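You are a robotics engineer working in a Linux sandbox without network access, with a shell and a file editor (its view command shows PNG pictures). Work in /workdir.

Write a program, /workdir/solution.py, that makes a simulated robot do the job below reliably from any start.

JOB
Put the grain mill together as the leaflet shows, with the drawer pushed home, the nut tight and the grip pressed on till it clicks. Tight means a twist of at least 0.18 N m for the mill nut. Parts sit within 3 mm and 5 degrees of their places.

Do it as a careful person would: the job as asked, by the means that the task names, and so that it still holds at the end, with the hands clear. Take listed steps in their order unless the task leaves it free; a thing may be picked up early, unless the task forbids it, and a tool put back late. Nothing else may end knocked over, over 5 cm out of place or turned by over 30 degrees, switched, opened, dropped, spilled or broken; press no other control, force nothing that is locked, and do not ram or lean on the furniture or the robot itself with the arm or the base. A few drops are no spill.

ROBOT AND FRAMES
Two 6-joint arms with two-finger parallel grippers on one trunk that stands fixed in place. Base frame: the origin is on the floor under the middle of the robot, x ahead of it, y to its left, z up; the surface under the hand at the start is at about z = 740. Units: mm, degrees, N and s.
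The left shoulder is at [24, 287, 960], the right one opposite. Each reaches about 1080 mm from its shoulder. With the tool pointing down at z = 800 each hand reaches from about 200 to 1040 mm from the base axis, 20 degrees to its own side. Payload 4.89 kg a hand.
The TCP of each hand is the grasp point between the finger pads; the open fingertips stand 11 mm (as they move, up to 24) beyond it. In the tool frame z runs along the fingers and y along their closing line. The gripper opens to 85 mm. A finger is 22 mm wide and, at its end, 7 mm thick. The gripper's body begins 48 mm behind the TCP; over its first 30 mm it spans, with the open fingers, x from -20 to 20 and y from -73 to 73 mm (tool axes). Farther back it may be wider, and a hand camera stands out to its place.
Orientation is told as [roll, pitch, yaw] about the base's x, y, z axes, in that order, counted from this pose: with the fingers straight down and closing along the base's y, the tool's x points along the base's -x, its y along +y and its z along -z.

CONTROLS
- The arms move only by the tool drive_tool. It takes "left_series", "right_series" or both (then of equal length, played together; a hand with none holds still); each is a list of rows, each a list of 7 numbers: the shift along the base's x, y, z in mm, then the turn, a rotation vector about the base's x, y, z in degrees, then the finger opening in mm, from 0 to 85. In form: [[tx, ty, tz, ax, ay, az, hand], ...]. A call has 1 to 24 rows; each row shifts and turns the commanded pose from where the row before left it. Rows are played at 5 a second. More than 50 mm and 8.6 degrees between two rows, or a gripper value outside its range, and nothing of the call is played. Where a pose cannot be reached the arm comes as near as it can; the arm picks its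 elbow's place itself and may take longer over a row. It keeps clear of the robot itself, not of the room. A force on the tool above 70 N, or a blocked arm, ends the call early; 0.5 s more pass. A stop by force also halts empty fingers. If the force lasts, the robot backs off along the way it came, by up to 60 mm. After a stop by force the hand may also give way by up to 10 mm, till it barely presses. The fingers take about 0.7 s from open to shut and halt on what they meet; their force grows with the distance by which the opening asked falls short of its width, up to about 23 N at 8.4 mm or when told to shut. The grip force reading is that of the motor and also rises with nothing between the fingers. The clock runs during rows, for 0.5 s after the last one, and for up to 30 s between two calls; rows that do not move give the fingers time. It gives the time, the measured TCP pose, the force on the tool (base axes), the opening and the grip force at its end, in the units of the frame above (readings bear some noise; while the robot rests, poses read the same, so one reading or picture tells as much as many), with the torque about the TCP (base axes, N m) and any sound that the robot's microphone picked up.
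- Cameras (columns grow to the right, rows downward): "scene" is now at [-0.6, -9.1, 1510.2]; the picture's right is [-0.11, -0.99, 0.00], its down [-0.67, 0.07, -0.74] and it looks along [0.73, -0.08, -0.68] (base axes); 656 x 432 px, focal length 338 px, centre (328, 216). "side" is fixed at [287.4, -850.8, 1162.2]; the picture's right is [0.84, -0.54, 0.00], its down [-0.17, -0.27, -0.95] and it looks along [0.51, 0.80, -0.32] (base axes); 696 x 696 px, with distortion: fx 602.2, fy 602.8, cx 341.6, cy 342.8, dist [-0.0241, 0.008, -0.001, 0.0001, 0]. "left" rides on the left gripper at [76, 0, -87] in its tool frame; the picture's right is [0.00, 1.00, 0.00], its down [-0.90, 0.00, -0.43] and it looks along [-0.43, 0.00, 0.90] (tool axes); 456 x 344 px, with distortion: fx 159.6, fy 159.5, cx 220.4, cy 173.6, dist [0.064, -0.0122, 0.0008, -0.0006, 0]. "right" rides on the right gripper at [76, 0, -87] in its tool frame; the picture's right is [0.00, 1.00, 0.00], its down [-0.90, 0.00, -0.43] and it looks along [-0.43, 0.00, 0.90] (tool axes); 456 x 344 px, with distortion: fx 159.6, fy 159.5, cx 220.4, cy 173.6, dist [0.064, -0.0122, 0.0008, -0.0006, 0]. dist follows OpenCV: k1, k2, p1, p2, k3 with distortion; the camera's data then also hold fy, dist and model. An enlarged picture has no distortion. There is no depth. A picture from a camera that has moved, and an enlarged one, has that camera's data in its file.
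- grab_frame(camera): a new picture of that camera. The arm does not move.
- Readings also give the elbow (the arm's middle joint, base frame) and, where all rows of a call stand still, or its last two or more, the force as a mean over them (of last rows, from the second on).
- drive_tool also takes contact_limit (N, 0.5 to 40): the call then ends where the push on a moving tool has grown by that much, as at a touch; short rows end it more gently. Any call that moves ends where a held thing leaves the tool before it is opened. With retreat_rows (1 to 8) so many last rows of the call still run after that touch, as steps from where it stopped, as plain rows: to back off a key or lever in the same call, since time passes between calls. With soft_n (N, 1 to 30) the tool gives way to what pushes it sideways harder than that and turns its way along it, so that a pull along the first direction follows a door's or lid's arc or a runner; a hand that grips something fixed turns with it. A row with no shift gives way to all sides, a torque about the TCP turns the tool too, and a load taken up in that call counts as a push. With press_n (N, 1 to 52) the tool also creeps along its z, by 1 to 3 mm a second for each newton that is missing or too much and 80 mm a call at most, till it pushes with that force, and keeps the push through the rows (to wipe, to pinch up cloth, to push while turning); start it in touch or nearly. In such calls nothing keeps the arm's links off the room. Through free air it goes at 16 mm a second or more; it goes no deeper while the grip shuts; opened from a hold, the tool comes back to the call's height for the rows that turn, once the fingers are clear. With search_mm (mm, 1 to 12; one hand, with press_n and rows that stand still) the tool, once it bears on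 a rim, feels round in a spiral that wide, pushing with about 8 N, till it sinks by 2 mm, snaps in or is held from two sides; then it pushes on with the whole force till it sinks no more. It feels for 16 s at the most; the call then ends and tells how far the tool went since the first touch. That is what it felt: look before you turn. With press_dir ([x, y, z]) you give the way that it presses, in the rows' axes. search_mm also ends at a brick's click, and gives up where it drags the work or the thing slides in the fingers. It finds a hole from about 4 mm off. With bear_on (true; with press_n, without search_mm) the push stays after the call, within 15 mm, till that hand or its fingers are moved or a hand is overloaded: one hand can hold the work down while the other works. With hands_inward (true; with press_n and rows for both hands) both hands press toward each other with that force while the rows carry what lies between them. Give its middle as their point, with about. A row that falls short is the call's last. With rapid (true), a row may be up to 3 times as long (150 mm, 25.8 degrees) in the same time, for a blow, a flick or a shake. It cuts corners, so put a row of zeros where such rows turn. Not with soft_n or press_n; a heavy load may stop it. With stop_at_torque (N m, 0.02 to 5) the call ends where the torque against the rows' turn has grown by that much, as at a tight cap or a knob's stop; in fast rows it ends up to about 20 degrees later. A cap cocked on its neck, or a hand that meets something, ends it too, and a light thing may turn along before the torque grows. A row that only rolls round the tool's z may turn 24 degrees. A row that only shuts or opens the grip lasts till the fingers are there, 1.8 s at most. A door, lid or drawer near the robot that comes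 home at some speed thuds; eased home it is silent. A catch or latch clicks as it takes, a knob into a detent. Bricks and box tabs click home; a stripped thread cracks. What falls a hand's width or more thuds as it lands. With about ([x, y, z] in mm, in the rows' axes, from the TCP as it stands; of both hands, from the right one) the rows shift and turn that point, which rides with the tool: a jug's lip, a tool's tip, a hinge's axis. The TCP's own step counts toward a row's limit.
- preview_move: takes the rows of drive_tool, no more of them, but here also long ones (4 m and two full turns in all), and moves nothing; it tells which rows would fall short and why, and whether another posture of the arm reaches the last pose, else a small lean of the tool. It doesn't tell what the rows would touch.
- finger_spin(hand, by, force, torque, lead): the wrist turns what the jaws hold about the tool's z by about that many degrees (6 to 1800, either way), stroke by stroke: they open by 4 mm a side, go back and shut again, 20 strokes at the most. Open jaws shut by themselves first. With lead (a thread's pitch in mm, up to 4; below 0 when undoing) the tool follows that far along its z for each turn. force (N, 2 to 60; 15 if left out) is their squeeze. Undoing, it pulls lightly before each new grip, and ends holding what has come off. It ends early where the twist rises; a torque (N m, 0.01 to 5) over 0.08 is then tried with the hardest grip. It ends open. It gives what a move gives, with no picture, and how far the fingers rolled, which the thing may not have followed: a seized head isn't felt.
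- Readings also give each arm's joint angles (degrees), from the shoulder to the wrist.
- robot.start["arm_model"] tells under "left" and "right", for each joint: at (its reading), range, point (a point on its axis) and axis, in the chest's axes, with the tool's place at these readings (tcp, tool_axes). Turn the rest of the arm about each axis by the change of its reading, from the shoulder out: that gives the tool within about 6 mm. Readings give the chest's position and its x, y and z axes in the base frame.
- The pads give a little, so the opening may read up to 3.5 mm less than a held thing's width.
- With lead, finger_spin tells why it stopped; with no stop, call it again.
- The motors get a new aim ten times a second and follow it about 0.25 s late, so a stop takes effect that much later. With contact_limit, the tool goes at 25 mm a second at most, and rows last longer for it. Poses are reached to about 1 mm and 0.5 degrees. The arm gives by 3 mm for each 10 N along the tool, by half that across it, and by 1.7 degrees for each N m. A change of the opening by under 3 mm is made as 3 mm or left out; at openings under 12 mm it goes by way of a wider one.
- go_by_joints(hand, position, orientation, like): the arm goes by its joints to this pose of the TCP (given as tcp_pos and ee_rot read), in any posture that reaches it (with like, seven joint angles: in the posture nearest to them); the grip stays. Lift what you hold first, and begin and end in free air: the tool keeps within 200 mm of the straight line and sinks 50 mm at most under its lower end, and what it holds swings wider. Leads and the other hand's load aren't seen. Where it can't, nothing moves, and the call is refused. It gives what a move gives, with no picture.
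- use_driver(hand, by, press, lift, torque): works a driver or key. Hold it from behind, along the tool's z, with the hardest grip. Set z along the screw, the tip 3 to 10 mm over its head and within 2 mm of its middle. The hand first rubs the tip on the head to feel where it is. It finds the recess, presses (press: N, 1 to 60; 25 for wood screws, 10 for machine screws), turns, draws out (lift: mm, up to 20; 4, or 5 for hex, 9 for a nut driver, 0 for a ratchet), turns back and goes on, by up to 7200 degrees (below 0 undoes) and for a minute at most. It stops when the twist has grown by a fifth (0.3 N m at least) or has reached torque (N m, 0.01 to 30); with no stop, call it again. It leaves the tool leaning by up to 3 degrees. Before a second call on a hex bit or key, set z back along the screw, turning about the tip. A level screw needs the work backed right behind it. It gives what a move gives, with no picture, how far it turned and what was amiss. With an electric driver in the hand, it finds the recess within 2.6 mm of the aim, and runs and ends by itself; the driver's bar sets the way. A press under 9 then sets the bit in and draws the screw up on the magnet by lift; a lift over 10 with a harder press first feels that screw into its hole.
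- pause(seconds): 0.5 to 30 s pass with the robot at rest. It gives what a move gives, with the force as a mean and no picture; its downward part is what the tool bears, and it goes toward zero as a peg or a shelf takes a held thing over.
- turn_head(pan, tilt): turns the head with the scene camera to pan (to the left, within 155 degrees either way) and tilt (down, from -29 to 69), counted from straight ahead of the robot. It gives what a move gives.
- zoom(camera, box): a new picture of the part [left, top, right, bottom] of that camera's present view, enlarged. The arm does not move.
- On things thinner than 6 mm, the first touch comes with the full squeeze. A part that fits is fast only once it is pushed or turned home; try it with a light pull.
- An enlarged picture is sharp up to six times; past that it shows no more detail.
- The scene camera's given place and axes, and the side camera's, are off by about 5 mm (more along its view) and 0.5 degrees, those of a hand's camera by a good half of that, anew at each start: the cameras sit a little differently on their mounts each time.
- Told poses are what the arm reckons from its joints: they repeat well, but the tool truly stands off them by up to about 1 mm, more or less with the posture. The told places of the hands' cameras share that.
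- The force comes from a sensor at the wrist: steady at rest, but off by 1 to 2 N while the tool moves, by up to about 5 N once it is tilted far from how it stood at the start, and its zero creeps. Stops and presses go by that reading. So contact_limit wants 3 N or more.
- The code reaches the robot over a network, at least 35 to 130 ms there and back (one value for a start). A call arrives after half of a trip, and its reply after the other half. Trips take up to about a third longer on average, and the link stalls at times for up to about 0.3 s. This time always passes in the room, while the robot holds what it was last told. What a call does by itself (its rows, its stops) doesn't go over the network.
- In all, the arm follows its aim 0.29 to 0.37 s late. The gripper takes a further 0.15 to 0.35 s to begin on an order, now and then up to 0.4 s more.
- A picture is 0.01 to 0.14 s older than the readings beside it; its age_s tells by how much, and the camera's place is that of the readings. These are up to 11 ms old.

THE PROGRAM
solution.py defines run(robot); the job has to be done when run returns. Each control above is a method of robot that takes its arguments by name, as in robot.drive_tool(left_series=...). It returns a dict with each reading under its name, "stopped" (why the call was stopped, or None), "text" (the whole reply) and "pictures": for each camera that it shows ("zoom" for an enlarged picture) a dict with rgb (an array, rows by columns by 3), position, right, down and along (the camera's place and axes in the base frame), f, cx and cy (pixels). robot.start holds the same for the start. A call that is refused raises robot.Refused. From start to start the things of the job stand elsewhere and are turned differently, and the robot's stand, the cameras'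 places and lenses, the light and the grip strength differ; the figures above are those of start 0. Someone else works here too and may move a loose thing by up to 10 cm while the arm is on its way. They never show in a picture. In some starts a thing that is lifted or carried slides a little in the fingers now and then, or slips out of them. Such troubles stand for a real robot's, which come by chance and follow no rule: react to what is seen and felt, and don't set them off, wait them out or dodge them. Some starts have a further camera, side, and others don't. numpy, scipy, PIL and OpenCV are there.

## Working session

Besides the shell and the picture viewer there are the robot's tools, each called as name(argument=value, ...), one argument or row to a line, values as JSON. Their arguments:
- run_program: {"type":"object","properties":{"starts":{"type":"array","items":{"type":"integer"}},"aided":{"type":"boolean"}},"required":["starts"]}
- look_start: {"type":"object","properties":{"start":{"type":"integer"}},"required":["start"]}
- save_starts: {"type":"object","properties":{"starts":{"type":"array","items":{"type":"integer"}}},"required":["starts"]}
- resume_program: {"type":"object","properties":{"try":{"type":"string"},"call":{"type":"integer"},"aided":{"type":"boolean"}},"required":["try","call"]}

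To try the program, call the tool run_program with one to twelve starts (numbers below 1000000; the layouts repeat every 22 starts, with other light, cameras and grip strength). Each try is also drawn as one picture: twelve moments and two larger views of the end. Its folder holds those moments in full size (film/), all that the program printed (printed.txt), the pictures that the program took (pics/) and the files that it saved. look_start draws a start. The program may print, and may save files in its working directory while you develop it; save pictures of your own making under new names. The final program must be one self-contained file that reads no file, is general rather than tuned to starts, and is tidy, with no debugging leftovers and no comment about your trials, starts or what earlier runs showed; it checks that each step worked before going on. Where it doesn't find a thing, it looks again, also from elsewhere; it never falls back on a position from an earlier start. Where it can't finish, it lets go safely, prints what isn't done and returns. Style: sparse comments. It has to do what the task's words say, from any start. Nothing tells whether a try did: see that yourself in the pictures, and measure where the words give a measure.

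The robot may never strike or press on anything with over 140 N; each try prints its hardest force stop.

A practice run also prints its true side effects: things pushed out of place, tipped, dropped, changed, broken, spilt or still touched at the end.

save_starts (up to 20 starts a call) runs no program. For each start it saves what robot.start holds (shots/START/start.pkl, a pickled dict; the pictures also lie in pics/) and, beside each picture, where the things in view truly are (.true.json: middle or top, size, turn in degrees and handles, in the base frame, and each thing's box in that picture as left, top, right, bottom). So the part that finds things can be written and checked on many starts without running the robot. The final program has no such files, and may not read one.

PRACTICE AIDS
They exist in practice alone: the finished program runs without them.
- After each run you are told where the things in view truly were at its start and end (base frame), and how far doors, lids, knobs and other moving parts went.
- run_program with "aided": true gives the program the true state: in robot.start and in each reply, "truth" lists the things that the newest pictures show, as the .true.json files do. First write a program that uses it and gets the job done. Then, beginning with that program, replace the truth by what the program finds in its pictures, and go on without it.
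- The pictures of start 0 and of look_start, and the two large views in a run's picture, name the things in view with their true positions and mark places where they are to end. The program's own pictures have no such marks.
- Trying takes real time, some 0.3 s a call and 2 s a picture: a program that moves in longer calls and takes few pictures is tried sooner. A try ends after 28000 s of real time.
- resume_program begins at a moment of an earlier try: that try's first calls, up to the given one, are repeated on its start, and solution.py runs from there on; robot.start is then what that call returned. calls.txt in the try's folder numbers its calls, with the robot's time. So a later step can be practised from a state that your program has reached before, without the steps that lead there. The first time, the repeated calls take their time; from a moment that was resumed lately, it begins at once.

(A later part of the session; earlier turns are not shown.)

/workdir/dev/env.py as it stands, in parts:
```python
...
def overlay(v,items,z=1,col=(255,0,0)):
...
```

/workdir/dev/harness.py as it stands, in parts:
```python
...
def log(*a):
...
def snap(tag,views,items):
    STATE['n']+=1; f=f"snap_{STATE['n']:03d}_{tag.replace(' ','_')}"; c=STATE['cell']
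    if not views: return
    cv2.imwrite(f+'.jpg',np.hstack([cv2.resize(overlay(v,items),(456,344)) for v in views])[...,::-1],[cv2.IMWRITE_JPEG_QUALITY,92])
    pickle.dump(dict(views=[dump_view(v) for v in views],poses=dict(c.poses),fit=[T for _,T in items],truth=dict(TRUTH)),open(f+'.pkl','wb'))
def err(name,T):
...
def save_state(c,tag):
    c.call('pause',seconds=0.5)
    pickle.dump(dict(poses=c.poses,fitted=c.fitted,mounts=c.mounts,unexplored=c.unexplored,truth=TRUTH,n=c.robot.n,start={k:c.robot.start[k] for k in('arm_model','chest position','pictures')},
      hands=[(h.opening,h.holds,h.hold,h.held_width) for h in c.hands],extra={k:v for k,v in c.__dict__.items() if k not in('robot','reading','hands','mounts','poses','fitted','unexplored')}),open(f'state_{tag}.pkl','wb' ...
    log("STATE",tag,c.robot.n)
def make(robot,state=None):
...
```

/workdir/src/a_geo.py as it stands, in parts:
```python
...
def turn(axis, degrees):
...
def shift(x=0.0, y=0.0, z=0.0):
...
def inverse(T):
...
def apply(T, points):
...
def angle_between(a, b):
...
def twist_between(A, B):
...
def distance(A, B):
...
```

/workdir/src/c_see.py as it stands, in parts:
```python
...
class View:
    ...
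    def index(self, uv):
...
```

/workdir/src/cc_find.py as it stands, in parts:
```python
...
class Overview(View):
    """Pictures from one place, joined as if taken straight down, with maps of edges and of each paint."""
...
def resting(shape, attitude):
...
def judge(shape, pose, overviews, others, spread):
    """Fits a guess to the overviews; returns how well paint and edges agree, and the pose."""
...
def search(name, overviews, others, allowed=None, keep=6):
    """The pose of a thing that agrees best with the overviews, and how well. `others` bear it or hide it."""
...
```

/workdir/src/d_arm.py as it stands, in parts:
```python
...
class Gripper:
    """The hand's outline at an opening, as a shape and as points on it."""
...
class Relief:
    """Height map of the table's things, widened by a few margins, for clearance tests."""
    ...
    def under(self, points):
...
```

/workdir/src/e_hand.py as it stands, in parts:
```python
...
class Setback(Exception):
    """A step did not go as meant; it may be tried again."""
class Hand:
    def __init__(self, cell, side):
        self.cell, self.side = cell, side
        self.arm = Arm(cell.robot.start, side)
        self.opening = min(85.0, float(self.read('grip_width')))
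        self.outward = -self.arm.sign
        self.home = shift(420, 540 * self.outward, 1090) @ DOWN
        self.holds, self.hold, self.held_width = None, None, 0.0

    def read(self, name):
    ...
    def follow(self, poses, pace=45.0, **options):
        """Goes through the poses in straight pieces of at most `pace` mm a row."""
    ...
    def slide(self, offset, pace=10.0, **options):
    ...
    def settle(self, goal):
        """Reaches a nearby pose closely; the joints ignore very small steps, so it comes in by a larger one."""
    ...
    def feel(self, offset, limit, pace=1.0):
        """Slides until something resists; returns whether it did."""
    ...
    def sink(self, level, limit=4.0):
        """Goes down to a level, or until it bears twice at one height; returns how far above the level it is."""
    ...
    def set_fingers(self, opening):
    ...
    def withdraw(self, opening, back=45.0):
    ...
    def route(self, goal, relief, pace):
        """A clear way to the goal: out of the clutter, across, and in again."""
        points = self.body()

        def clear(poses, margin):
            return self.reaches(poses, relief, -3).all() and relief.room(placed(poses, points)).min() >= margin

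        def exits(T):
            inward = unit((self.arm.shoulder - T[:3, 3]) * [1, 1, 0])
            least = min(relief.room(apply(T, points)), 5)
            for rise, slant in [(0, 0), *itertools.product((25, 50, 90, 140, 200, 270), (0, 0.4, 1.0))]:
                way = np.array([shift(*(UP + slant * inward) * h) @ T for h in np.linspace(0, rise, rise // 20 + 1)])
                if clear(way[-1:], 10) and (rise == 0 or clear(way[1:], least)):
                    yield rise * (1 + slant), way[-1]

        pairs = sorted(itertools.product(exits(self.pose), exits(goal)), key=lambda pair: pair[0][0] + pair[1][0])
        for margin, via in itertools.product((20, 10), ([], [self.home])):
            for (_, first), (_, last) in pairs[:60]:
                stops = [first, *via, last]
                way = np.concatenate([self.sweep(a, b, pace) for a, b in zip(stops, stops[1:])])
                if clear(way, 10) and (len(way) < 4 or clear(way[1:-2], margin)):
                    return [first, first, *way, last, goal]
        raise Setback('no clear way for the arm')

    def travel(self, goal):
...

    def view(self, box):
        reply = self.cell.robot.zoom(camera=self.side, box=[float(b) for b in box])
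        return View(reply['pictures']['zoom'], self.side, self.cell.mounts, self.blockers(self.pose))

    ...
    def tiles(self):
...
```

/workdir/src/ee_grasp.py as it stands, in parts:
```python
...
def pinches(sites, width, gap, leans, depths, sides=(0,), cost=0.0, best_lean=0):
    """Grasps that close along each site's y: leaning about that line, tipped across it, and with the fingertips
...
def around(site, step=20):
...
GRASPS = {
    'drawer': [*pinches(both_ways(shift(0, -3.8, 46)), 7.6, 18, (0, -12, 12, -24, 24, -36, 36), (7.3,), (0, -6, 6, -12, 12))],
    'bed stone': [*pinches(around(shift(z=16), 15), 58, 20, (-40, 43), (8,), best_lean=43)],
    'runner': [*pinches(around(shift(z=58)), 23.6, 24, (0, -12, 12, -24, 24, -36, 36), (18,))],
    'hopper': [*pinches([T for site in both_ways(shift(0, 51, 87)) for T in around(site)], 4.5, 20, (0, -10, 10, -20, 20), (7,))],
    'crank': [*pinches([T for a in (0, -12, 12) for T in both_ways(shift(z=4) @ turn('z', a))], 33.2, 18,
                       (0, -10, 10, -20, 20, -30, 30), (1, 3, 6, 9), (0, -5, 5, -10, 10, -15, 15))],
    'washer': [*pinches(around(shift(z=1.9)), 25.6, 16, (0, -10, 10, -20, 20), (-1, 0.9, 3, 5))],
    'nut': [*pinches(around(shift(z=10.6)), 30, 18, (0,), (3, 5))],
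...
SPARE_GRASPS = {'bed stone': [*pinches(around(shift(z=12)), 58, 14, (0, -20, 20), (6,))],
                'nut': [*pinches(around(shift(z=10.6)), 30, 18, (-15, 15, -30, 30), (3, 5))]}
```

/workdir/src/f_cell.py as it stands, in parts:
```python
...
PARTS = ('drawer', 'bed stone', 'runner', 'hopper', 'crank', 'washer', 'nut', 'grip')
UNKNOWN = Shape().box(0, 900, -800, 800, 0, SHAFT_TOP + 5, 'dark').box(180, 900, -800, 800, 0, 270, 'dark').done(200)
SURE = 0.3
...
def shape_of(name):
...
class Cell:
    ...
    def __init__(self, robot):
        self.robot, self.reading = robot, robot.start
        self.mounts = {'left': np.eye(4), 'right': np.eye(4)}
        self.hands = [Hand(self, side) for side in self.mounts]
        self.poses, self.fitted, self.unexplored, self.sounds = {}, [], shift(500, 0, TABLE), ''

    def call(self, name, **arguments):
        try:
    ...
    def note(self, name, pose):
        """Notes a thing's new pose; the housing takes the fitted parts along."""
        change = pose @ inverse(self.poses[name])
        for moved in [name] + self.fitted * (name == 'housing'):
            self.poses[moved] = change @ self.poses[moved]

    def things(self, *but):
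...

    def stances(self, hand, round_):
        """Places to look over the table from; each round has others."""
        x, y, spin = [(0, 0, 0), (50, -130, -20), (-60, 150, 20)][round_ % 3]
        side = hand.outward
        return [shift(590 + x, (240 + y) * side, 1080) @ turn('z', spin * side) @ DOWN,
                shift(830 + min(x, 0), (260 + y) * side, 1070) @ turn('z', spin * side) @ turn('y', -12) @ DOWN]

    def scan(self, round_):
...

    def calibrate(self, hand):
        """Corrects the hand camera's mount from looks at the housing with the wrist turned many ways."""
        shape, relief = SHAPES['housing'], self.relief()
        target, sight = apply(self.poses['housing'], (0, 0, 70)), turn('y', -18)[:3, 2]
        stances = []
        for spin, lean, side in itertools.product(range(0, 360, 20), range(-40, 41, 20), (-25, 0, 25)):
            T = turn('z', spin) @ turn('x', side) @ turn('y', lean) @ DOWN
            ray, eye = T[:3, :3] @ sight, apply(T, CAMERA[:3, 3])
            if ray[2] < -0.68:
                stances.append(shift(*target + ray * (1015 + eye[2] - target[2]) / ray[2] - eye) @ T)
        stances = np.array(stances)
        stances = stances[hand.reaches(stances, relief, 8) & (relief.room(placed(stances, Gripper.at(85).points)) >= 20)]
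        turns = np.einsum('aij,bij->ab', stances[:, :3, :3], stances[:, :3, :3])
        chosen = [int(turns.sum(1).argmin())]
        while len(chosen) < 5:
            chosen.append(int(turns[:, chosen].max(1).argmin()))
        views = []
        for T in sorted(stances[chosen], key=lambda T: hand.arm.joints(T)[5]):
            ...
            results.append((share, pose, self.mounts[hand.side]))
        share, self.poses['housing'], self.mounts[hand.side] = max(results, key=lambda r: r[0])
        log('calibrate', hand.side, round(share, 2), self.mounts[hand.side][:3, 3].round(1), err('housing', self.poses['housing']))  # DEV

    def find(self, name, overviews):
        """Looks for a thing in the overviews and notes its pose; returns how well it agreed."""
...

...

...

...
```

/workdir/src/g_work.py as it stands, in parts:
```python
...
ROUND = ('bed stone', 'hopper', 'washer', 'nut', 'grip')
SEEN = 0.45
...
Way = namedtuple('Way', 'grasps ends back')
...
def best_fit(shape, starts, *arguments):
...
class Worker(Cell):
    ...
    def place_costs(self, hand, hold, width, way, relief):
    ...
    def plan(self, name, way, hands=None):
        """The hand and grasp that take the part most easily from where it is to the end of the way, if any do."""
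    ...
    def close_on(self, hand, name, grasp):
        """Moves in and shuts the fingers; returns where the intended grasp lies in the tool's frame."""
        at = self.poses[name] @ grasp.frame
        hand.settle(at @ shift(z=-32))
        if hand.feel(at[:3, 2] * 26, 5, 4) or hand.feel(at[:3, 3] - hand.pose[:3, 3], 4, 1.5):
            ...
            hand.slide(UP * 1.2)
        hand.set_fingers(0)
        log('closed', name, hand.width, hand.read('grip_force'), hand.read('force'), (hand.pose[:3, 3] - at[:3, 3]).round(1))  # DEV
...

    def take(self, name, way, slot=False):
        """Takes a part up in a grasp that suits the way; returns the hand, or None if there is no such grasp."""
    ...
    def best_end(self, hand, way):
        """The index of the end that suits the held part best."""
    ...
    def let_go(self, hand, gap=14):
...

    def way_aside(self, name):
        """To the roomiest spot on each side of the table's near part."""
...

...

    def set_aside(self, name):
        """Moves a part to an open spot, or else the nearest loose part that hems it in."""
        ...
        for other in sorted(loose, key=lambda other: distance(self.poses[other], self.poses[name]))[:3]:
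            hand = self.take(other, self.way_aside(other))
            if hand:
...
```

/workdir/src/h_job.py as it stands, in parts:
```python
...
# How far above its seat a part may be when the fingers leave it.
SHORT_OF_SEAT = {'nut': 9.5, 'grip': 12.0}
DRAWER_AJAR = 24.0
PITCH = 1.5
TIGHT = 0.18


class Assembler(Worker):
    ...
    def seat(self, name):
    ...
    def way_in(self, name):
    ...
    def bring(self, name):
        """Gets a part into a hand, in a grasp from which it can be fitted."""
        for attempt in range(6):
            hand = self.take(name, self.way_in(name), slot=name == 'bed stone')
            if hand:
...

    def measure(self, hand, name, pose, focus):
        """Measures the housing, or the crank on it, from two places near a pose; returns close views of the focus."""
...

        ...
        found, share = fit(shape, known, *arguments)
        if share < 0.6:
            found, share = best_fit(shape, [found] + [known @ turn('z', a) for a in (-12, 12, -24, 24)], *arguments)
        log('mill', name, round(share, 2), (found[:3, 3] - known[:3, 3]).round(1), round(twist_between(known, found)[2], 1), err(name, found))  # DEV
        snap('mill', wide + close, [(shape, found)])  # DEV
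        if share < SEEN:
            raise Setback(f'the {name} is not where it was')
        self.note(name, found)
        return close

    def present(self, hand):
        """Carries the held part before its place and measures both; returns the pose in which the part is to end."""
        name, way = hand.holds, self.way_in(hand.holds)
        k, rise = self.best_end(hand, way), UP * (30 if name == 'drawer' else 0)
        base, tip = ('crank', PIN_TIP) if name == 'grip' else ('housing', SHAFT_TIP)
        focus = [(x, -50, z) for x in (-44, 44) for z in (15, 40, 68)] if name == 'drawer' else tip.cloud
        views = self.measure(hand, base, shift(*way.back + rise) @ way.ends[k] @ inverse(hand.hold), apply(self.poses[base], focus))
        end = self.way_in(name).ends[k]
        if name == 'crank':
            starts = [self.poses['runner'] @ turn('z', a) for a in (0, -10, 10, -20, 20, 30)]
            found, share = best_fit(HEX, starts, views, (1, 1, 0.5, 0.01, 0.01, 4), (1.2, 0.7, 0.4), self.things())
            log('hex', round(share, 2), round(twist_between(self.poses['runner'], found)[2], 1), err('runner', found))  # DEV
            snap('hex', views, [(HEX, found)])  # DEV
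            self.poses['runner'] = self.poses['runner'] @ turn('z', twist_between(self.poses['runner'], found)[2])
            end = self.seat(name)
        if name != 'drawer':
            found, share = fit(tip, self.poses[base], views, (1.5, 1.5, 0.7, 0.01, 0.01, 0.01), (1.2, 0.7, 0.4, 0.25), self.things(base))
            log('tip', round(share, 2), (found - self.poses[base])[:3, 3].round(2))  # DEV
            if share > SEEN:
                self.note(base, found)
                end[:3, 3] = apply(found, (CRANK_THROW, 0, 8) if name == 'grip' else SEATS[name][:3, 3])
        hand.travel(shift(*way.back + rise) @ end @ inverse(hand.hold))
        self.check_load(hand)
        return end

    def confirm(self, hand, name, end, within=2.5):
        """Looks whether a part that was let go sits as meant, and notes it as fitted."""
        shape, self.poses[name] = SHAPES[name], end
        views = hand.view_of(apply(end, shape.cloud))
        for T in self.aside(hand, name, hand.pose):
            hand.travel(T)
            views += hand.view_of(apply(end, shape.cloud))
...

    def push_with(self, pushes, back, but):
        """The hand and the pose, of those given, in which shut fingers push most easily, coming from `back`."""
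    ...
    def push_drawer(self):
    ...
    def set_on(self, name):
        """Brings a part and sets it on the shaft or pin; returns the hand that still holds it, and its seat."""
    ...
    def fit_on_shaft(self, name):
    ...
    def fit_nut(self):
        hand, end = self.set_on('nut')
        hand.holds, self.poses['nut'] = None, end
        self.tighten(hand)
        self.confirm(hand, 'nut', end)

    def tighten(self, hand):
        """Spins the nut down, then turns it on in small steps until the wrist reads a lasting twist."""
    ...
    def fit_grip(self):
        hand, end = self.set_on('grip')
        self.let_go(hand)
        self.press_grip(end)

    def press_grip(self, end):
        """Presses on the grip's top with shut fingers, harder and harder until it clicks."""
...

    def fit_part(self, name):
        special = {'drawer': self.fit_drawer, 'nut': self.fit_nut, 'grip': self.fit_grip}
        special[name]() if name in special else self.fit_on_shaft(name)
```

```bash
cd /workdir; cp -r src /tmp/src_023; python - <<'EOF'
import re
def sub(f,a,b,n=1):
    s=open(f).read(); assert s.count(a)>=1,(f,a); open(f,'w').write(s.replace(a,b,n))
def between(f,a,b,new):
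    s=open(f).read(); i=s.index(a); j=s.index(b,i) if b else len(s); open(f,'w').write(s[:i]+new+s[j:])

# grasps
sub('src/ee_grasp.py',"""    'washer': [*pinches(around(shift(z=1.9)), 25.6, 16, (0, -10, 10, -20, 20), (-1, 0.9, 3, 5))],""",
"""    'washer': [*pinches(around(shift(z=1.9), 15), 25.6, 16, (0, -10, 10), (5.5,)),
               *pinches(around(shift(z=1.9), 15), 25.6, 12, (0, -10, 10), (-1.5, 0.5), (0, -8, 8, -16, 16), cost=3)],""")

# hand
sub('src/e_hand.py',"""        self.home = shift(420, 540 * self.outward, 1090) @ DOWN
""","""        self.home = shift(420, 540 * self.outward, 1090) @ DOWN
        self.perch = shift(620, 300 * self.outward, 1090) @ DOWN
""")
sub('src/e_hand.py',"([], [self.home])","([], [self.perch])")
sub('src/e_hand.py',"""    def view(self, box):""","""    def park(self):
        \"\"\"Frees the fingers, rises out of the clutter and goes home.\"\"\"
        if self.width > self.opening + 3:
            self.withdraw(self.width + 14)
        if not self.parked:
            self.slide(UP * max(960 - self.pose[2, 3], 0), 20)
            self.travel(self.home)

    def view(self, box):""")

# cell
sub('src/f_cell.py',"""        change = pose @ inverse(self.poses[name])
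        for moved in [name] + self.fitted * (name == 'housing'):
            self.poses[moved] = change @ self.poses[moved]
""","""        for part in self.fitted * (name == 'housing'):
            self.poses[part] = pose @ inverse(self.poses[name]) @ self.poses[part]
        self.poses[name] = pose
""")
sub('src/f_cell.py',"""        share, self.poses['housing'], self.mounts[hand.side] = max(results, key=lambda r: r[0])
""","""        share, self.poses['housing'], self.mounts[hand.side] = max(results, key=lambda r: r[0])
        snap('calibrate', views, [(shape, self.poses['housing'])])  # DEV
""")
between('src/f_cell.py',"    def find(self, name, overviews):",None,'''        if share < 0.6:
            self.mounts[hand.side] = np.eye(4)
            raise Setback('the housing is not where it was')

    def seek(self, name, overviews):
        """The pose of a thing that agrees best with the overviews, and how well."""
        boards = [T for key, T in self.poses.items() if key.startswith('board') and key != name]

        def allowed(places):
            if name.startswith('board'):
                return np.all([np.linalg.norm(places - T[:3, 3], axis=1) > 200 for T in boards]
                              + [places[:, 2] < TABLE + 1], 0)
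            if name == 'leaflet':
                return (places[:, 2] < TABLE + 1) & (places[:, 0] > self.poses['housing'][0, 3])
            return True

        if name == 'rests':
            return max((fit(SHAPES[name], T @ turn('z', a), overviews, [0.01] * 6, (1.5,), self.things(name))[::-1]
                        for T in boards for a in (0, 180)), key=lambda r: r[0], default=(0.0, None))
        carried = self.fitted * (name == 'housing')
        score, pose = search(name.split(':')[0], overviews, self.things(name, *carried), allowed)
        if carried and score:
            # Under its parts the housing looks alike from all four sides.
            pose = pose @ turn('z', 90 * round(twist_between(pose, self.poses[name])[2] / 90))
        return score, pose

    def find(self, name, overviews):
        """Notes where a thing shows in the overviews: where it was, or else wherever it agrees best."""
        score, pose = 0.0, None
        if name in self.poses:
            score, pose = judge(shape_of(name), self.poses[name], overviews, self.things(name), ON_FLOOR)
            log('still', name, round(score, 2), err(name, pose))  # DEV
        if score < 1.4 * SURE:
            score, pose = max((score, pose), self.seek(name, overviews), key=lambda r: r[0])
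            log('find', name, round(score, 2), err(name, pose))  # DEV
        if score > SURE:
            self.note(name, pose)

    def survey(self):
        """Looks over the table for everything that is not yet part of the mill."""
        shots = self.scan()
        snap('scan', [view for views in shots for view in views], [])  # DEV
        self.find('housing', [Overview(views) for views in shots])
        if 'housing' not in self.poses:
            raise Setback('the housing is not to be seen')
        if self.unexplored is not None:
            self.unexplored = shift(self.poses['housing'][0, 3] - 120, 0, TABLE)
            for hand in self.hands[::-1]:
                self.calibrate(hand)
        overviews = [Overview(views) for views in shots]
        for name in SOUGHT:
            if name not in self.fitted:
                self.find(name, overviews)
        self.unexplored = None
''')
between('src/f_cell.py',"    def stances(self, hand, round_):","    def calibrate",'''    def scan(self):
        """Pictures of the table from two places for each hand; each scan has other places."""
        x, y, spin = next(self.rounds)
        shots = []
        for hand in self.hands:
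            for ahead, lean in ((590 + x, 0), (830 + min(x, 0), -12)):
                hand.travel(shift(ahead, y * hand.outward, 1075) @ turn('z', spin * hand.outward) @ turn('y', lean) @ DOWN)
                shots.append(hand.tiles())
        return shots

''')
sub('src/f_cell.py',"""shift(500, 0, TABLE), ''
""","""shift(500, 0, TABLE), ''
        self.rounds = itertools.cycle([(0, 250, 0), (50, 120, -20), (-60, 400, 20)])
""")
sub('src/f_cell.py',"UNKNOWN =","SOUGHT = ('board:1', 'board:2', 'leaflet', 'hopper', 'drawer', 'runner', 'bed stone', 'rests', 'crank', 'nut', 'grip', 'washer')\nUNKNOWN =")

# work
between('src/g_work.py',"        at = self.poses[name] @ grasp.frame\n        hand.settle","        hand.set_fingers(0)",'''        at, gripper = self.poses[name] @ grasp.frame, Gripper.at(grasp.width)
        tips = apply(at, gripper.points[gripper.is_finger])
        # A grasp close to the floor takes its height from a touch.
        deeper = UP * (-5 if (tips[:, 2] - self.relief(name).under(tips)).min() < 2.5 else 0)
        hand.settle(at @ shift(z=-32))
        if hand.feel(at[:3, 2] * 26, 5, 4) or hand.feel(at[:3, 3] + deeper - hand.pose[:3, 3], 4, 1.2):
            if (inverse(at) @ hand.pose)[2, 3] < -3:
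                hand.slide(at[:3, 2] * -45)
                raise Setback(f'the fingers met something on the way to the {name}')
            hand.slide(UP * 1.2)
''')
between('src/g_work.py',"    def way_aside(self, name):","    def set_aside",'''    def way_aside(self, name, attitude):
        """To the roomiest spot on each side of the table's near part."""
        shape, relief = SHAPES[name], self.relief(name)
        front = max([T[0, 3] - 250 for key, T in self.poses.items() if key.startswith('board')], default=600)
        taken = np.argwhere(relief.height[::4, ::4] > TABLE + 1) * 4 * Relief.CELL + Relief.ORIGIN
        rest = resting(shape, attitude)
        ends = []
        for hand in self.hands:
            spots = np.array([(x, y * hand.outward) for x in max(front, 480) + np.arange(0, 200, 20) for y in range(40, 460, 20)])
            room = np.minimum(cKDTree(taken).query(spots)[0] - shape.radius, 90)
            x, y = spots[np.argmax(room - np.linalg.norm(spots - (600, 260 * hand.outward), axis=1) / 10)]
            ends += [shift(x, y, TABLE) @ turn('z', a) @ rest for a in range(0, 360, 20)]
        return Way(GRASPS[name] + SPARE_GRASPS.get(name, []), np.array(ends), UP * 40)

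    def put_down(self, hand):
        """Lowers the held part onto an open spot by touch: the right way up if the grasp allows, else as it hangs."""
        name, hanging = hand.holds, hand.pose @ hand.hold
        way = self.way_aside(name, LOOKS[name].attitudes[0])
        if np.isinf(self.place_costs(hand, hand.hold, hand.held_width, way, self.relief()).min()):
            way = self.way_aside(name, shift(z=12) @ shift(*-apply(hanging, SHAPES[name].middle)) @ hanging)
            way = way._replace(ends=shift(z=25) @ way.ends)
        goal = way.ends[self.best_end(hand, way)] @ inverse(hand.hold)
        hand.travel(shift(*way.back) @ goal)
        hand.sink(goal[2, 3] - 35)
        self.let_go(hand)
        log('put down', name, self.poses[name][:3, 3])  # DEV

''')
sub('src/g_work.py',"shift(z=12) @ shift(*-apply(hanging","shift(*-apply(hanging")
sub('src/g_work.py',"self.take(other, self.way_aside(other))","self.take(other, self.way_aside(other, LOOKS[other].attitudes[0]))")

# job
sub('src/h_job.py',"SHORT_OF_SEAT = {'nut': 9.5,","SHORT_OF_SEAT = {'washer': 9.0, 'nut': 9.5,")
sub('src/h_job.py','''        for attempt in range(6):
            hand = self.take(''','''        if name not in self.poses:
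            raise Setback(f'the {name} is not to be seen')
        for attempt in range(6):
            hand = self.take(''')
between('src/h_job.py',"    def confirm(self","    def push_with",'''    def confirm(self, hand, name, end):
        """Looks whether a part that was let go sits as meant, and notes it as fitted."""
        shape, self.poses[name], meant = SHAPES[name], end, inverse(self.poses['housing']) @ end
        points = apply(end, shape.cloud[shape.cloud[:, 1] < 0] if name == 'drawer' else shape.cloud)
        views = self.measure(hand, 'housing', shift(z=20) @ hand.pose, points)
        end = self.poses['housing'] @ meant
        if name == 'drawer':
            starts, spread = [end @ shift(y=-y) for y in (0, 5, 10, 15, 20)], (1, 3, 0.01, 0.01, 0.01, 1)
        else:
            starts = [shift(z=4) @ end] + [end @ turn('z', a) for a in ((0, -8, 8) if name == 'crank' else (0,))]
            spread = (1.5, 1.5, 2, 1, 1, 0.01 if name in ROUND else 4)
        found, share = best_fit(shape, starts, views, spread, (2, 1.2, 0.7, 0.5), self.things(name), end[:3, :3])
        off, tilt = (inverse(end) @ found)[:3, 3], angle_between(found[:3, 2], UP)
        log('confirm', name, round(share, 2), off.round(1), round(tilt, 1), round(twist_between(end, found)[2], 1), err(name, found))  # DEV
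        snap('confirm_' + name, views, [(shape, found)])  # DEV
        if share < SEEN or np.linalg.norm(off) > 3 or tilt > 4.5:
            self.poses[name] = found
            raise Setback(f'the {name} does not sit in its place')
        self.poses[name] = end @ turn('z', twist_between(end, found)[2])
        self.fitted.append(name)

    def engaged(self, name):
        """Whether a part is already in its opening, on its thread or on its pin."""
        if name not in self.poses:
            return False
        off = inverse(self.seat(name)) @ self.poses[name]
        return (np.abs(off[:3, 3]) < ((5, 45, 5) if name == 'drawer' else (5, 5, 14))).all() and off[2, 2] > 0.97

    def fit_drawer(self):
        if not self.engaged('drawer'):
            self.slide_in(self.bring('drawer'))
        self.push_drawer()

    def slide_in(self, hand):
        for _ in range(3):
            end, back = self.present(hand), self.way_in('drawer').back
            goal = shift(z=2.2) @ end @ inverse(hand.hold)
            hand.settle(shift(*back) @ goal)
            hand.feel(-back, 5, 3)
            if distance(hand.pose, goal) < 12:
                hand.slide(UP * -1.5)
                return self.let_go(hand, 8)
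            hand.follow([shift(*back) @ goal], 10)
        raise Setback('the drawer does not slide in')

''')
sub('src/h_job.py',"""        hand, end = self.set_on('nut')
        hand.holds, self.poses['nut'] = None, end
        self.tighten(hand)
        self.confirm(hand, 'nut', end)
""","""        if self.engaged('nut'):
            hand, grasp = self.plan('nut', self.way_in('nut'))
            if hand is None:
                raise Setback('the nut cannot be reached')
            hand.set_fingers(grasp.opening)
            self.measure(hand, 'housing', self.poses['nut'] @ grasp.frame @ shift(z=-45), apply(self.poses['nut'], SHAPES['nut'].cloud))
            self.poses['nut'] = self.seat('nut') @ shift(z=2)
            hand.travel(self.poses['nut'] @ grasp.frame @ shift(z=-45))
            self.close_on(hand, 'nut', grasp)
        else:
            hand, self.poses['nut'] = self.set_on('nut')
            hand.holds = None
        self.tighten(hand)
        self.confirm(hand, 'nut', self.seat('nut'))
""")
sub('src/h_job.py',"""        hand, end = self.set_on('grip')
        self.let_go(hand)
        self.press_grip(end)
""","""        if not self.engaged('grip'):
            hand, end = self.set_on('grip')
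            self.sounds = ''
            self.let_go(hand)
        self.press_grip(self.seat('grip'))
""")
between('src/h_job.py',"    def fit_part(self, name):",None,'''    def fit_part(self, name):
        special = {'drawer': self.fit_drawer, 'nut': self.fit_nut, 'grip': self.fit_grip}
        special[name]() if name in special else self.fit_on_shaft(name)

    def clear_hands(self):
        for hand in sorted(self.hands, key=lambda hand: hand.parked):
            if hand.holds:
                self.put_down(hand)
            hand.park()

    def persist(self, step, *arguments):
        """Does a step; after a setback it empties the hands, looks over the table again and starts the step anew."""
        for attempt in range(TRIES):
            try:
                if attempt:
                    self.clear_hands()
                if attempt and step != self.survey:
                    self.survey()
                return step(*arguments)
            except Setback as setback:
                print(f'Setback: {setback}.')
                log('SETBACK', setback); save_state(self, 'setback'); snap('setback', min(self.hands, key=lambda h: h.parked).tiles(), [])  # DEV
        raise Setback('too many setbacks')

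    def assemble(self):
        self.persist(self.survey)
        self.persist(self.draw_near)
        for name in PARTS:
            save_state(self, 'before_' + name.replace(' ', '_'))  # DEV
            self.persist(self.fit_part, name)
''')
sub('src/h_job.py',"TIGHT = 0.18\n","TIGHT = 0.18\nTRIES = 5\n")
s=open('dev/harness.py').read()
s=s.replace("'fitted','unexplored')})","'fitted','unexplored','rounds')})").replace("""    c.call('pause',seconds=0.5)
""","""    c.call('pause',seconds=0.5)
    if tag=='setback': tag+=str(c.robot.n)
""")
s=s.replace("""    cv2.imwrite(f+'.jpg',np.hstack([cv2.resize(overlay(v,items),(456,344)) for v in views])[...,::-1],[cv2.IMWRITE_JPEG_QUALITY,92])""",
"""    ims=[cv2.resize(overlay(v,items),(456,344)) for v in views]; k=min(len(ims),4); ims+=[ims[0]*0]*(-len(ims)%k)
    cv2.imwrite(f+'.jpg',np.vstack([np.hstack(ims[i:i+k]) for i in range(0,len(ims),k)])[...,::-1],[cv2.IMWRITE_JPEG_QUALITY,92])""")
s+='''
def drive(c,first=None):
    import traceback
    try:
        if first is None: c.assemble()
        else:
            for n in PARTS[PARTS.index(first):]:
                save_state(c,'before_'+n.replace(' ','_')); c.persist(c.fit_part,n)
        c.clear_hands(); log('DONE'); print('DONE',c.reading['time_s'])
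    except Exception as e:
        log(traceback.format_exc()); print('FAILED',repr(e)); save_state(c,'fail')
'''
open('dev/harness.py','w').write(s)
EOF
cat > solution.py <<'EOF'
exec(open('/workdir/dev/harness.py').read())
def run(robot):
    drive(make(robot))
EOF
export OMP_NUM_THREADS=1; python -c "exec(open('dev/harness.py').read()); print(len(GRASPS['washer']))"; df -h /workdir | tail -1; du -sh runs
```

```text
792
/dev/vda        252G  2.4G   79G   3% /
952M	runs
```

run_program(
  starts=[0,1,2,3,4,5],
  aided=true,
)

```text
start 0: the program ran to its end; ended at 1200 s after 760 calls; force stops 0; side effects: none; picture: runs/024_start0/film.png
truly, at the start (base frame, mm): mill housing middle [833.0, -61.0, 841.0], turned -92.0 degrees; bed stone middle [682.0, 168.0, 758.0], turned 96.0 degrees; runner stone middle [703.0, 250.0, 790.0], turned -82.0 degrees; hopper middle [836.0, 285.0, 795.0], turned 40.0 degrees; crank middle [890.0, -283.0, 771.0], turned -90.0 degrees; thrust washer middle [805.0, -380.0, 758.0], turned -90.0 degrees; flour drawer middle [727.0, -252.0, 774.0], turned 91.0 degrees; crank grip middle [962.0, -406.0, 753.0], turned -11.0 degrees; mill nut middle [665.0, -374.0, 749.0], turned 105.0 degrees; stone board middle [786.0, 201.0, 744.0], turned -82.0 degrees
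truly, at the end (base frame, mm): mill housing middle [624.0, -58.0, 841.0], turned -85.0 degrees; bed stone middle [624.0, -58.0, 834.0], turned 95.0 degrees; runner stone middle [624.0, -58.0, 886.0], turned -85.0 degrees; hopper middle [624.0, -58.0, 868.0], turned 16.0 degrees; crank middle [625.0, -71.0, 935.0], turned -85.0 degrees; thrust washer middle [624.0, -57.0, 930.0], turned -55.0 degrees; flour drawer middle [607.0, -59.0, 780.0], turned -85.0 degrees; crank grip middle [553.0, -255.0, 753.0], turned 5.0 degrees; mill nut middle [665.0, -374.0, 749.0], turned 105.0 degrees; crank board middle [805.0, -310.0, 748.0], turned -90.0 degrees
truly, parts that move: light switch rocker turns from -7 (shut) to 7 (open) degrees: -7 at the start, -7 to -7 on the way, -7 at the end
Setback: the bed stone is not where it was.
Setback: the fingers did not close on the washer.
Setback: no grasp suits the nut.
Setback: no grasp suits the nut.
Setback: no grasp suits the nut.
Setback: no grasp suits the nut.
Setback: no grasp suits the nut.
FAILED Setback('too many setbacks')

start 1: the program ran to its end; ended at 1025 s after 586 calls; force stops 0; side effects: none; picture: runs/024_start1/film.png
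truly, at the start (base frame, mm): mill housing middle [825.0, 35.0, 841.0], turned -83.0 degrees; bed stone middle [666.0, 217.0, 758.0], turned -115.0 degrees; runner stone middle [713.0, 345.0, 790.0], turned -92.0 degrees; hopper middle [814.0, 225.0, 795.0], turned -6.0 degrees; crank middle [933.0, -292.0, 763.0], turned 167.0 degrees; thrust washer middle [817.0, -282.0, 758.0], turned -93.0 degrees; flour drawer middle [700.0, -171.0, 774.0], turned -1.0 degrees; crank grip middle [836.0, -129.0, 761.0], turned 30.0 degrees; mill nut middle [653.0, -272.0, 748.0], turned 2.0 degrees; stone board middle [786.0, 283.0, 744.0], turned -92.0 degrees; crank board middle [820.0, -212.0, 748.0], turned -93.0 degrees
truly, at the end (base frame, mm): mill housing middle [624.0, 37.0, 841.0], turned -84.0 degrees; bed stone middle [625.0, 37.0, 834.0], turned -85.0 degrees; runner stone middle [625.0, 37.0, 886.0], turned -144.0 degrees; hopper middle [624.0, 37.0, 868.0], turned -32.0 degrees; crank middle [626.0, 23.0, 935.0], turned -84.0 degrees; thrust washer middle [623.0, 37.0, 930.0], turned -114.0 degrees; flour drawer middle [607.0, 36.0, 780.0], turned -84.0 degrees; crank grip middle [633.0, -48.0, 949.0], turned 112.0 degrees; mill nut middle [624.0, 37.0, 940.0], turned -43.0 degrees
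truly, parts that move: light switch rocker turns from -7 (shut) to 7 (open) degrees: -7 at the start, -7 to -7 on the way, -7 at the end
Setback: the washer slipped out of the fingers.
Setback: no grasp suits the nut.
Setback: the nut slipped out of the fingers.
DONE 1025.3

start 2: the program ran to its end; ended at 647 s after 455 calls; force stops 0; side effects: mill hopper on the floor; picture: runs/024_start2/film.png
truly, at the start (base frame, mm): mill housing middle [798.0, 135.0, 841.0], turned 87.0 degrees; bed stone middle [726.0, 350.0, 758.0], turned -155.0 degrees; runner stone middle [780.0, 430.0, 790.0], turned -90.0 degrees; hopper middle [919.0, 372.0, 795.0], turned -112.0 degrees; crank middle [922.0, -77.0, 771.0], turned -90.0 degrees; thrust washer middle [837.0, -174.0, 758.0], turned -90.0 degrees; flour drawer middle [770.0, -48.0, 774.0], turned 156.0 degrees; crank grip middle [976.0, -301.0, 753.0], turned -141.0 degrees; mill nut middle [719.0, -174.0, 756.0], turned -74.0 degrees; stone board middle [855.0, 370.0, 744.0], turned -90.0 degrees; crank board middle [837.0, -104.0, 748.0], turned -90.0 degrees
truly, at the end (base frame, mm): mill housing middle [678.0, 185.0, 841.0], turned 107.0 degrees; bed stone middle [678.0, 185.0, 834.0], turned -72.0 degrees; runner stone middle [678.0, 185.0, 886.0], turned -72.0 degrees; hopper middle [284.0, 169.0, 46.0], turned 41.0 degrees; crank middle [922.0, -77.0, 771.0], turned -90.0 degrees; thrust washer middle [837.0, -174.0, 758.0], turned -90.0 degrees; flour drawer middle [694.0, 191.0, 780.0], turned 107.0 degrees; crank grip middle [976.0, -301.0, 753.0], turned -141.0 degrees; mill nut middle [719.0, -174.0, 756.0], turned -74.0 degrees; crank board middle [837.0, -104.0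, 748.0], turned -90.0 degrees; mill leaflet middle [1114.0, 98.0, 873.0], turned -87.0 degrees
Setback: the drawer slipped out of the fingers.
Setback: the drawer is not where it was.
Setback: stopped in row 1 (right hand): the held thing left the tool; the commanded pose is now the measured one.
Setback: the drawer slipped out of the fingers.
Setback: the hopper slipped out of the fingers.
Setback: the arm did not get through: stopped in row 16 (left hand): the held thing left the tool; the commanded pose is now the measured one.
Setback: the hopper is not to be seen.
Setback: the hopper is not to be seen.
Setback: the hopper is not to be seen.
FAILED Setback('too many setbacks')

start 3: the program ran to its end; ended at 880 s after 446 calls; force stops 0; side effects: none; picture: runs/024_start3/film.png
truly, at the start (base frame, mm): mill housing middle [885.0, -72.0, 841.0], turned 80.0 degrees; bed stone middle [794.0, 154.0, 758.0], turned 11.0 degrees; runner stone middle [826.0, 235.0, 790.0], turned -79.0 degrees; hopper middle [954.0, 250.0, 795.0], turned 31.0 degrees; crank middle [990.0, -283.0, 771.0], turned -90.0 degrees; thrust washer middle [905.0, -380.0, 758.0], turned -90.0 degrees; flour drawer middle [785.0, -251.0, 774.0], turned 84.0 degrees; crank grip middle [890.0, -205.0, 761.0], turned -178.0 degrees; mill nut middle [799.0, -385.0, 756.0], turned -36.0 degrees; crank board middle [905.0, -310.0, 748.0], turned -90.0 degrees
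truly, at the end (base frame, mm): mill housing middle [695.0, -71.0, 841.0], turned 54.0 degrees; bed stone middle [695.0, -70.0, 834.0], turned 53.0 degrees; runner stone middle [695.0, -71.0, 886.0], turned -125.0 degrees; hopper middle [694.0, -70.0, 868.0], turned 9.0 degrees; crank middle [703.0, -60.0, 935.0], turned 55.0 degrees; thrust washer middle [694.0, -71.0, 930.0], turned -54.0 degrees; flour drawer middle [708.0, -81.0, 780.0], turned 54.0 degrees; crank grip middle [743.0, -1.0, 949.0], turned -180.0 degrees; mill nut middle [695.0, -71.0, 940.0], turned -113.0 degrees
Setback: the washer slipped out of the fingers.
DONE 879.9

start 4: the program ran to its end; ended at 997 s after 524 calls; force stops 0; side effects: none; picture: runs/024_start4/film.png
truly, at the start (base frame, mm): mill housing middle [864.0, -2.0, 841.0], turned -89.0 degrees; bed stone middle [717.0, 183.0, 758.0], turned 161.0 degrees; runner stone middle [768.0, 313.0, 790.0], turned -96.0 degrees; hopper middle [912.0, 223.0, 795.0], turned -11.0 degrees; crank middle [940.0, -233.0, 771.0], turned -90.0 degrees; thrust washer middle [855.0, -330.0, 758.0], turned -90.0 degrees; flour drawer middle [825.0, -207.0, 774.0], turned -128.0 degrees; crank grip middle [978.0, -365.0, 761.0], turned -76.0 degrees; mill nut middle [737.0, -334.0, 756.0], turned 15.0 degrees; crank board middle [855.0, -260.0, 748.0], turned -90.0 degrees
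truly, at the end (base frame, mm): mill housing middle [639.0, 1.0, 841.0], turned -76.0 degrees; bed stone middle [640.0, 2.0, 834.0], turned 103.0 degrees; runner stone middle [640.0, 1.0, 886.0], turned -141.0 degrees; hopper middle [639.0, 1.0, 868.0], turned -26.0 degrees; crank middle [643.0, -12.0, 935.0], turned -77.0 degrees; thrust washer middle [639.0, 1.0, 929.0], turned -51.0 degrees; flour drawer middle [623.0, -3.0, 780.0], turned -76.0 degrees; crank grip middle [658.0, -81.0, 948.0], turned -51.0 degrees; mill nut middle [639.0, 1.0, 939.0], turned -50.0 degrees
Setback: the fingers did not close on the washer.
Setback: the fingers did not close on the washer.
Setback: the washer is not where it was.
DONE 996.5

start 5: the program ran to its end; ended at 965 s after 604 calls; force stops 0; side effects: none; picture: runs/024_start5/film.png
truly, at the start (base frame, mm): mill housing middle [884.0, -20.0, 841.0], turned -90.0 degrees; bed stone middle [829.0, 125.0, 758.0], turned -148.0 degrees; runner stone middle [780.0, 287.0, 790.0], turned -90.0 degrees; hopper middle [939.0, 296.0, 795.0], turned 65.0 degrees; crank middle [944.0, -216.0, 771.0], turned -91.0 degrees; thrust washer middle [847.0, -324.0, 758.0], turned -95.0 degrees; flour drawer middle [746.0, -209.0, 774.0], turned 20.0 degrees; crank grip middle [914.0, -365.0, 761.0], turned -128.0 degrees; mill nut middle [772.0, -318.0, 756.0], turned -95.0 degrees; crank board middle [853.0, -255.0, 748.0], turned -95.0 degrees; stone board middle [855.0, 227.0, 744.0], turned -90.0 degrees
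truly, at the end (base frame, mm): mill housing middle [659.0, -7.0, 841.0], turned -78.0 degrees; bed stone middle [659.0, -7.0, 834.0], turned -79.0 degrees; runner stone middle [658.0, -7.0, 886.0], turned -131.0 degrees; hopper middle [658.0, -7.0, 868.0], turned 41.0 degrees; crank middle [662.0, -20.0, 935.0], turned -77.0 degrees; thrust washer middle [843.0, -329.0, 760.0], turned -15.0 degrees; flour drawer middle [642.0, -11.0, 780.0], turned -78.0 degrees; crank grip middle [918.0, -364.0, 761.0], turned -81.0 degrees; mill nut middle [605.0, 260.0, 748.0], turned -42.0 degrees; stone board middle [855.0, 227.0, 744.0], turned -90.0 degrees
truly, parts that move: light switch rocker turns from -7 (shut) to 7 (open) degrees: -7 at the start, -7 to -7 on the way, -7 at the end
Setback: the crank does not sit in its place.
Setback: the fingers did not close on the washer.
Setback: the fingers did not close on the washer.
Setback: the washer is not where it was.
Setback: no grasp suits the washer.
Setback: no grasp suits the washer.
FAILED Setback('too many setbacks')
```

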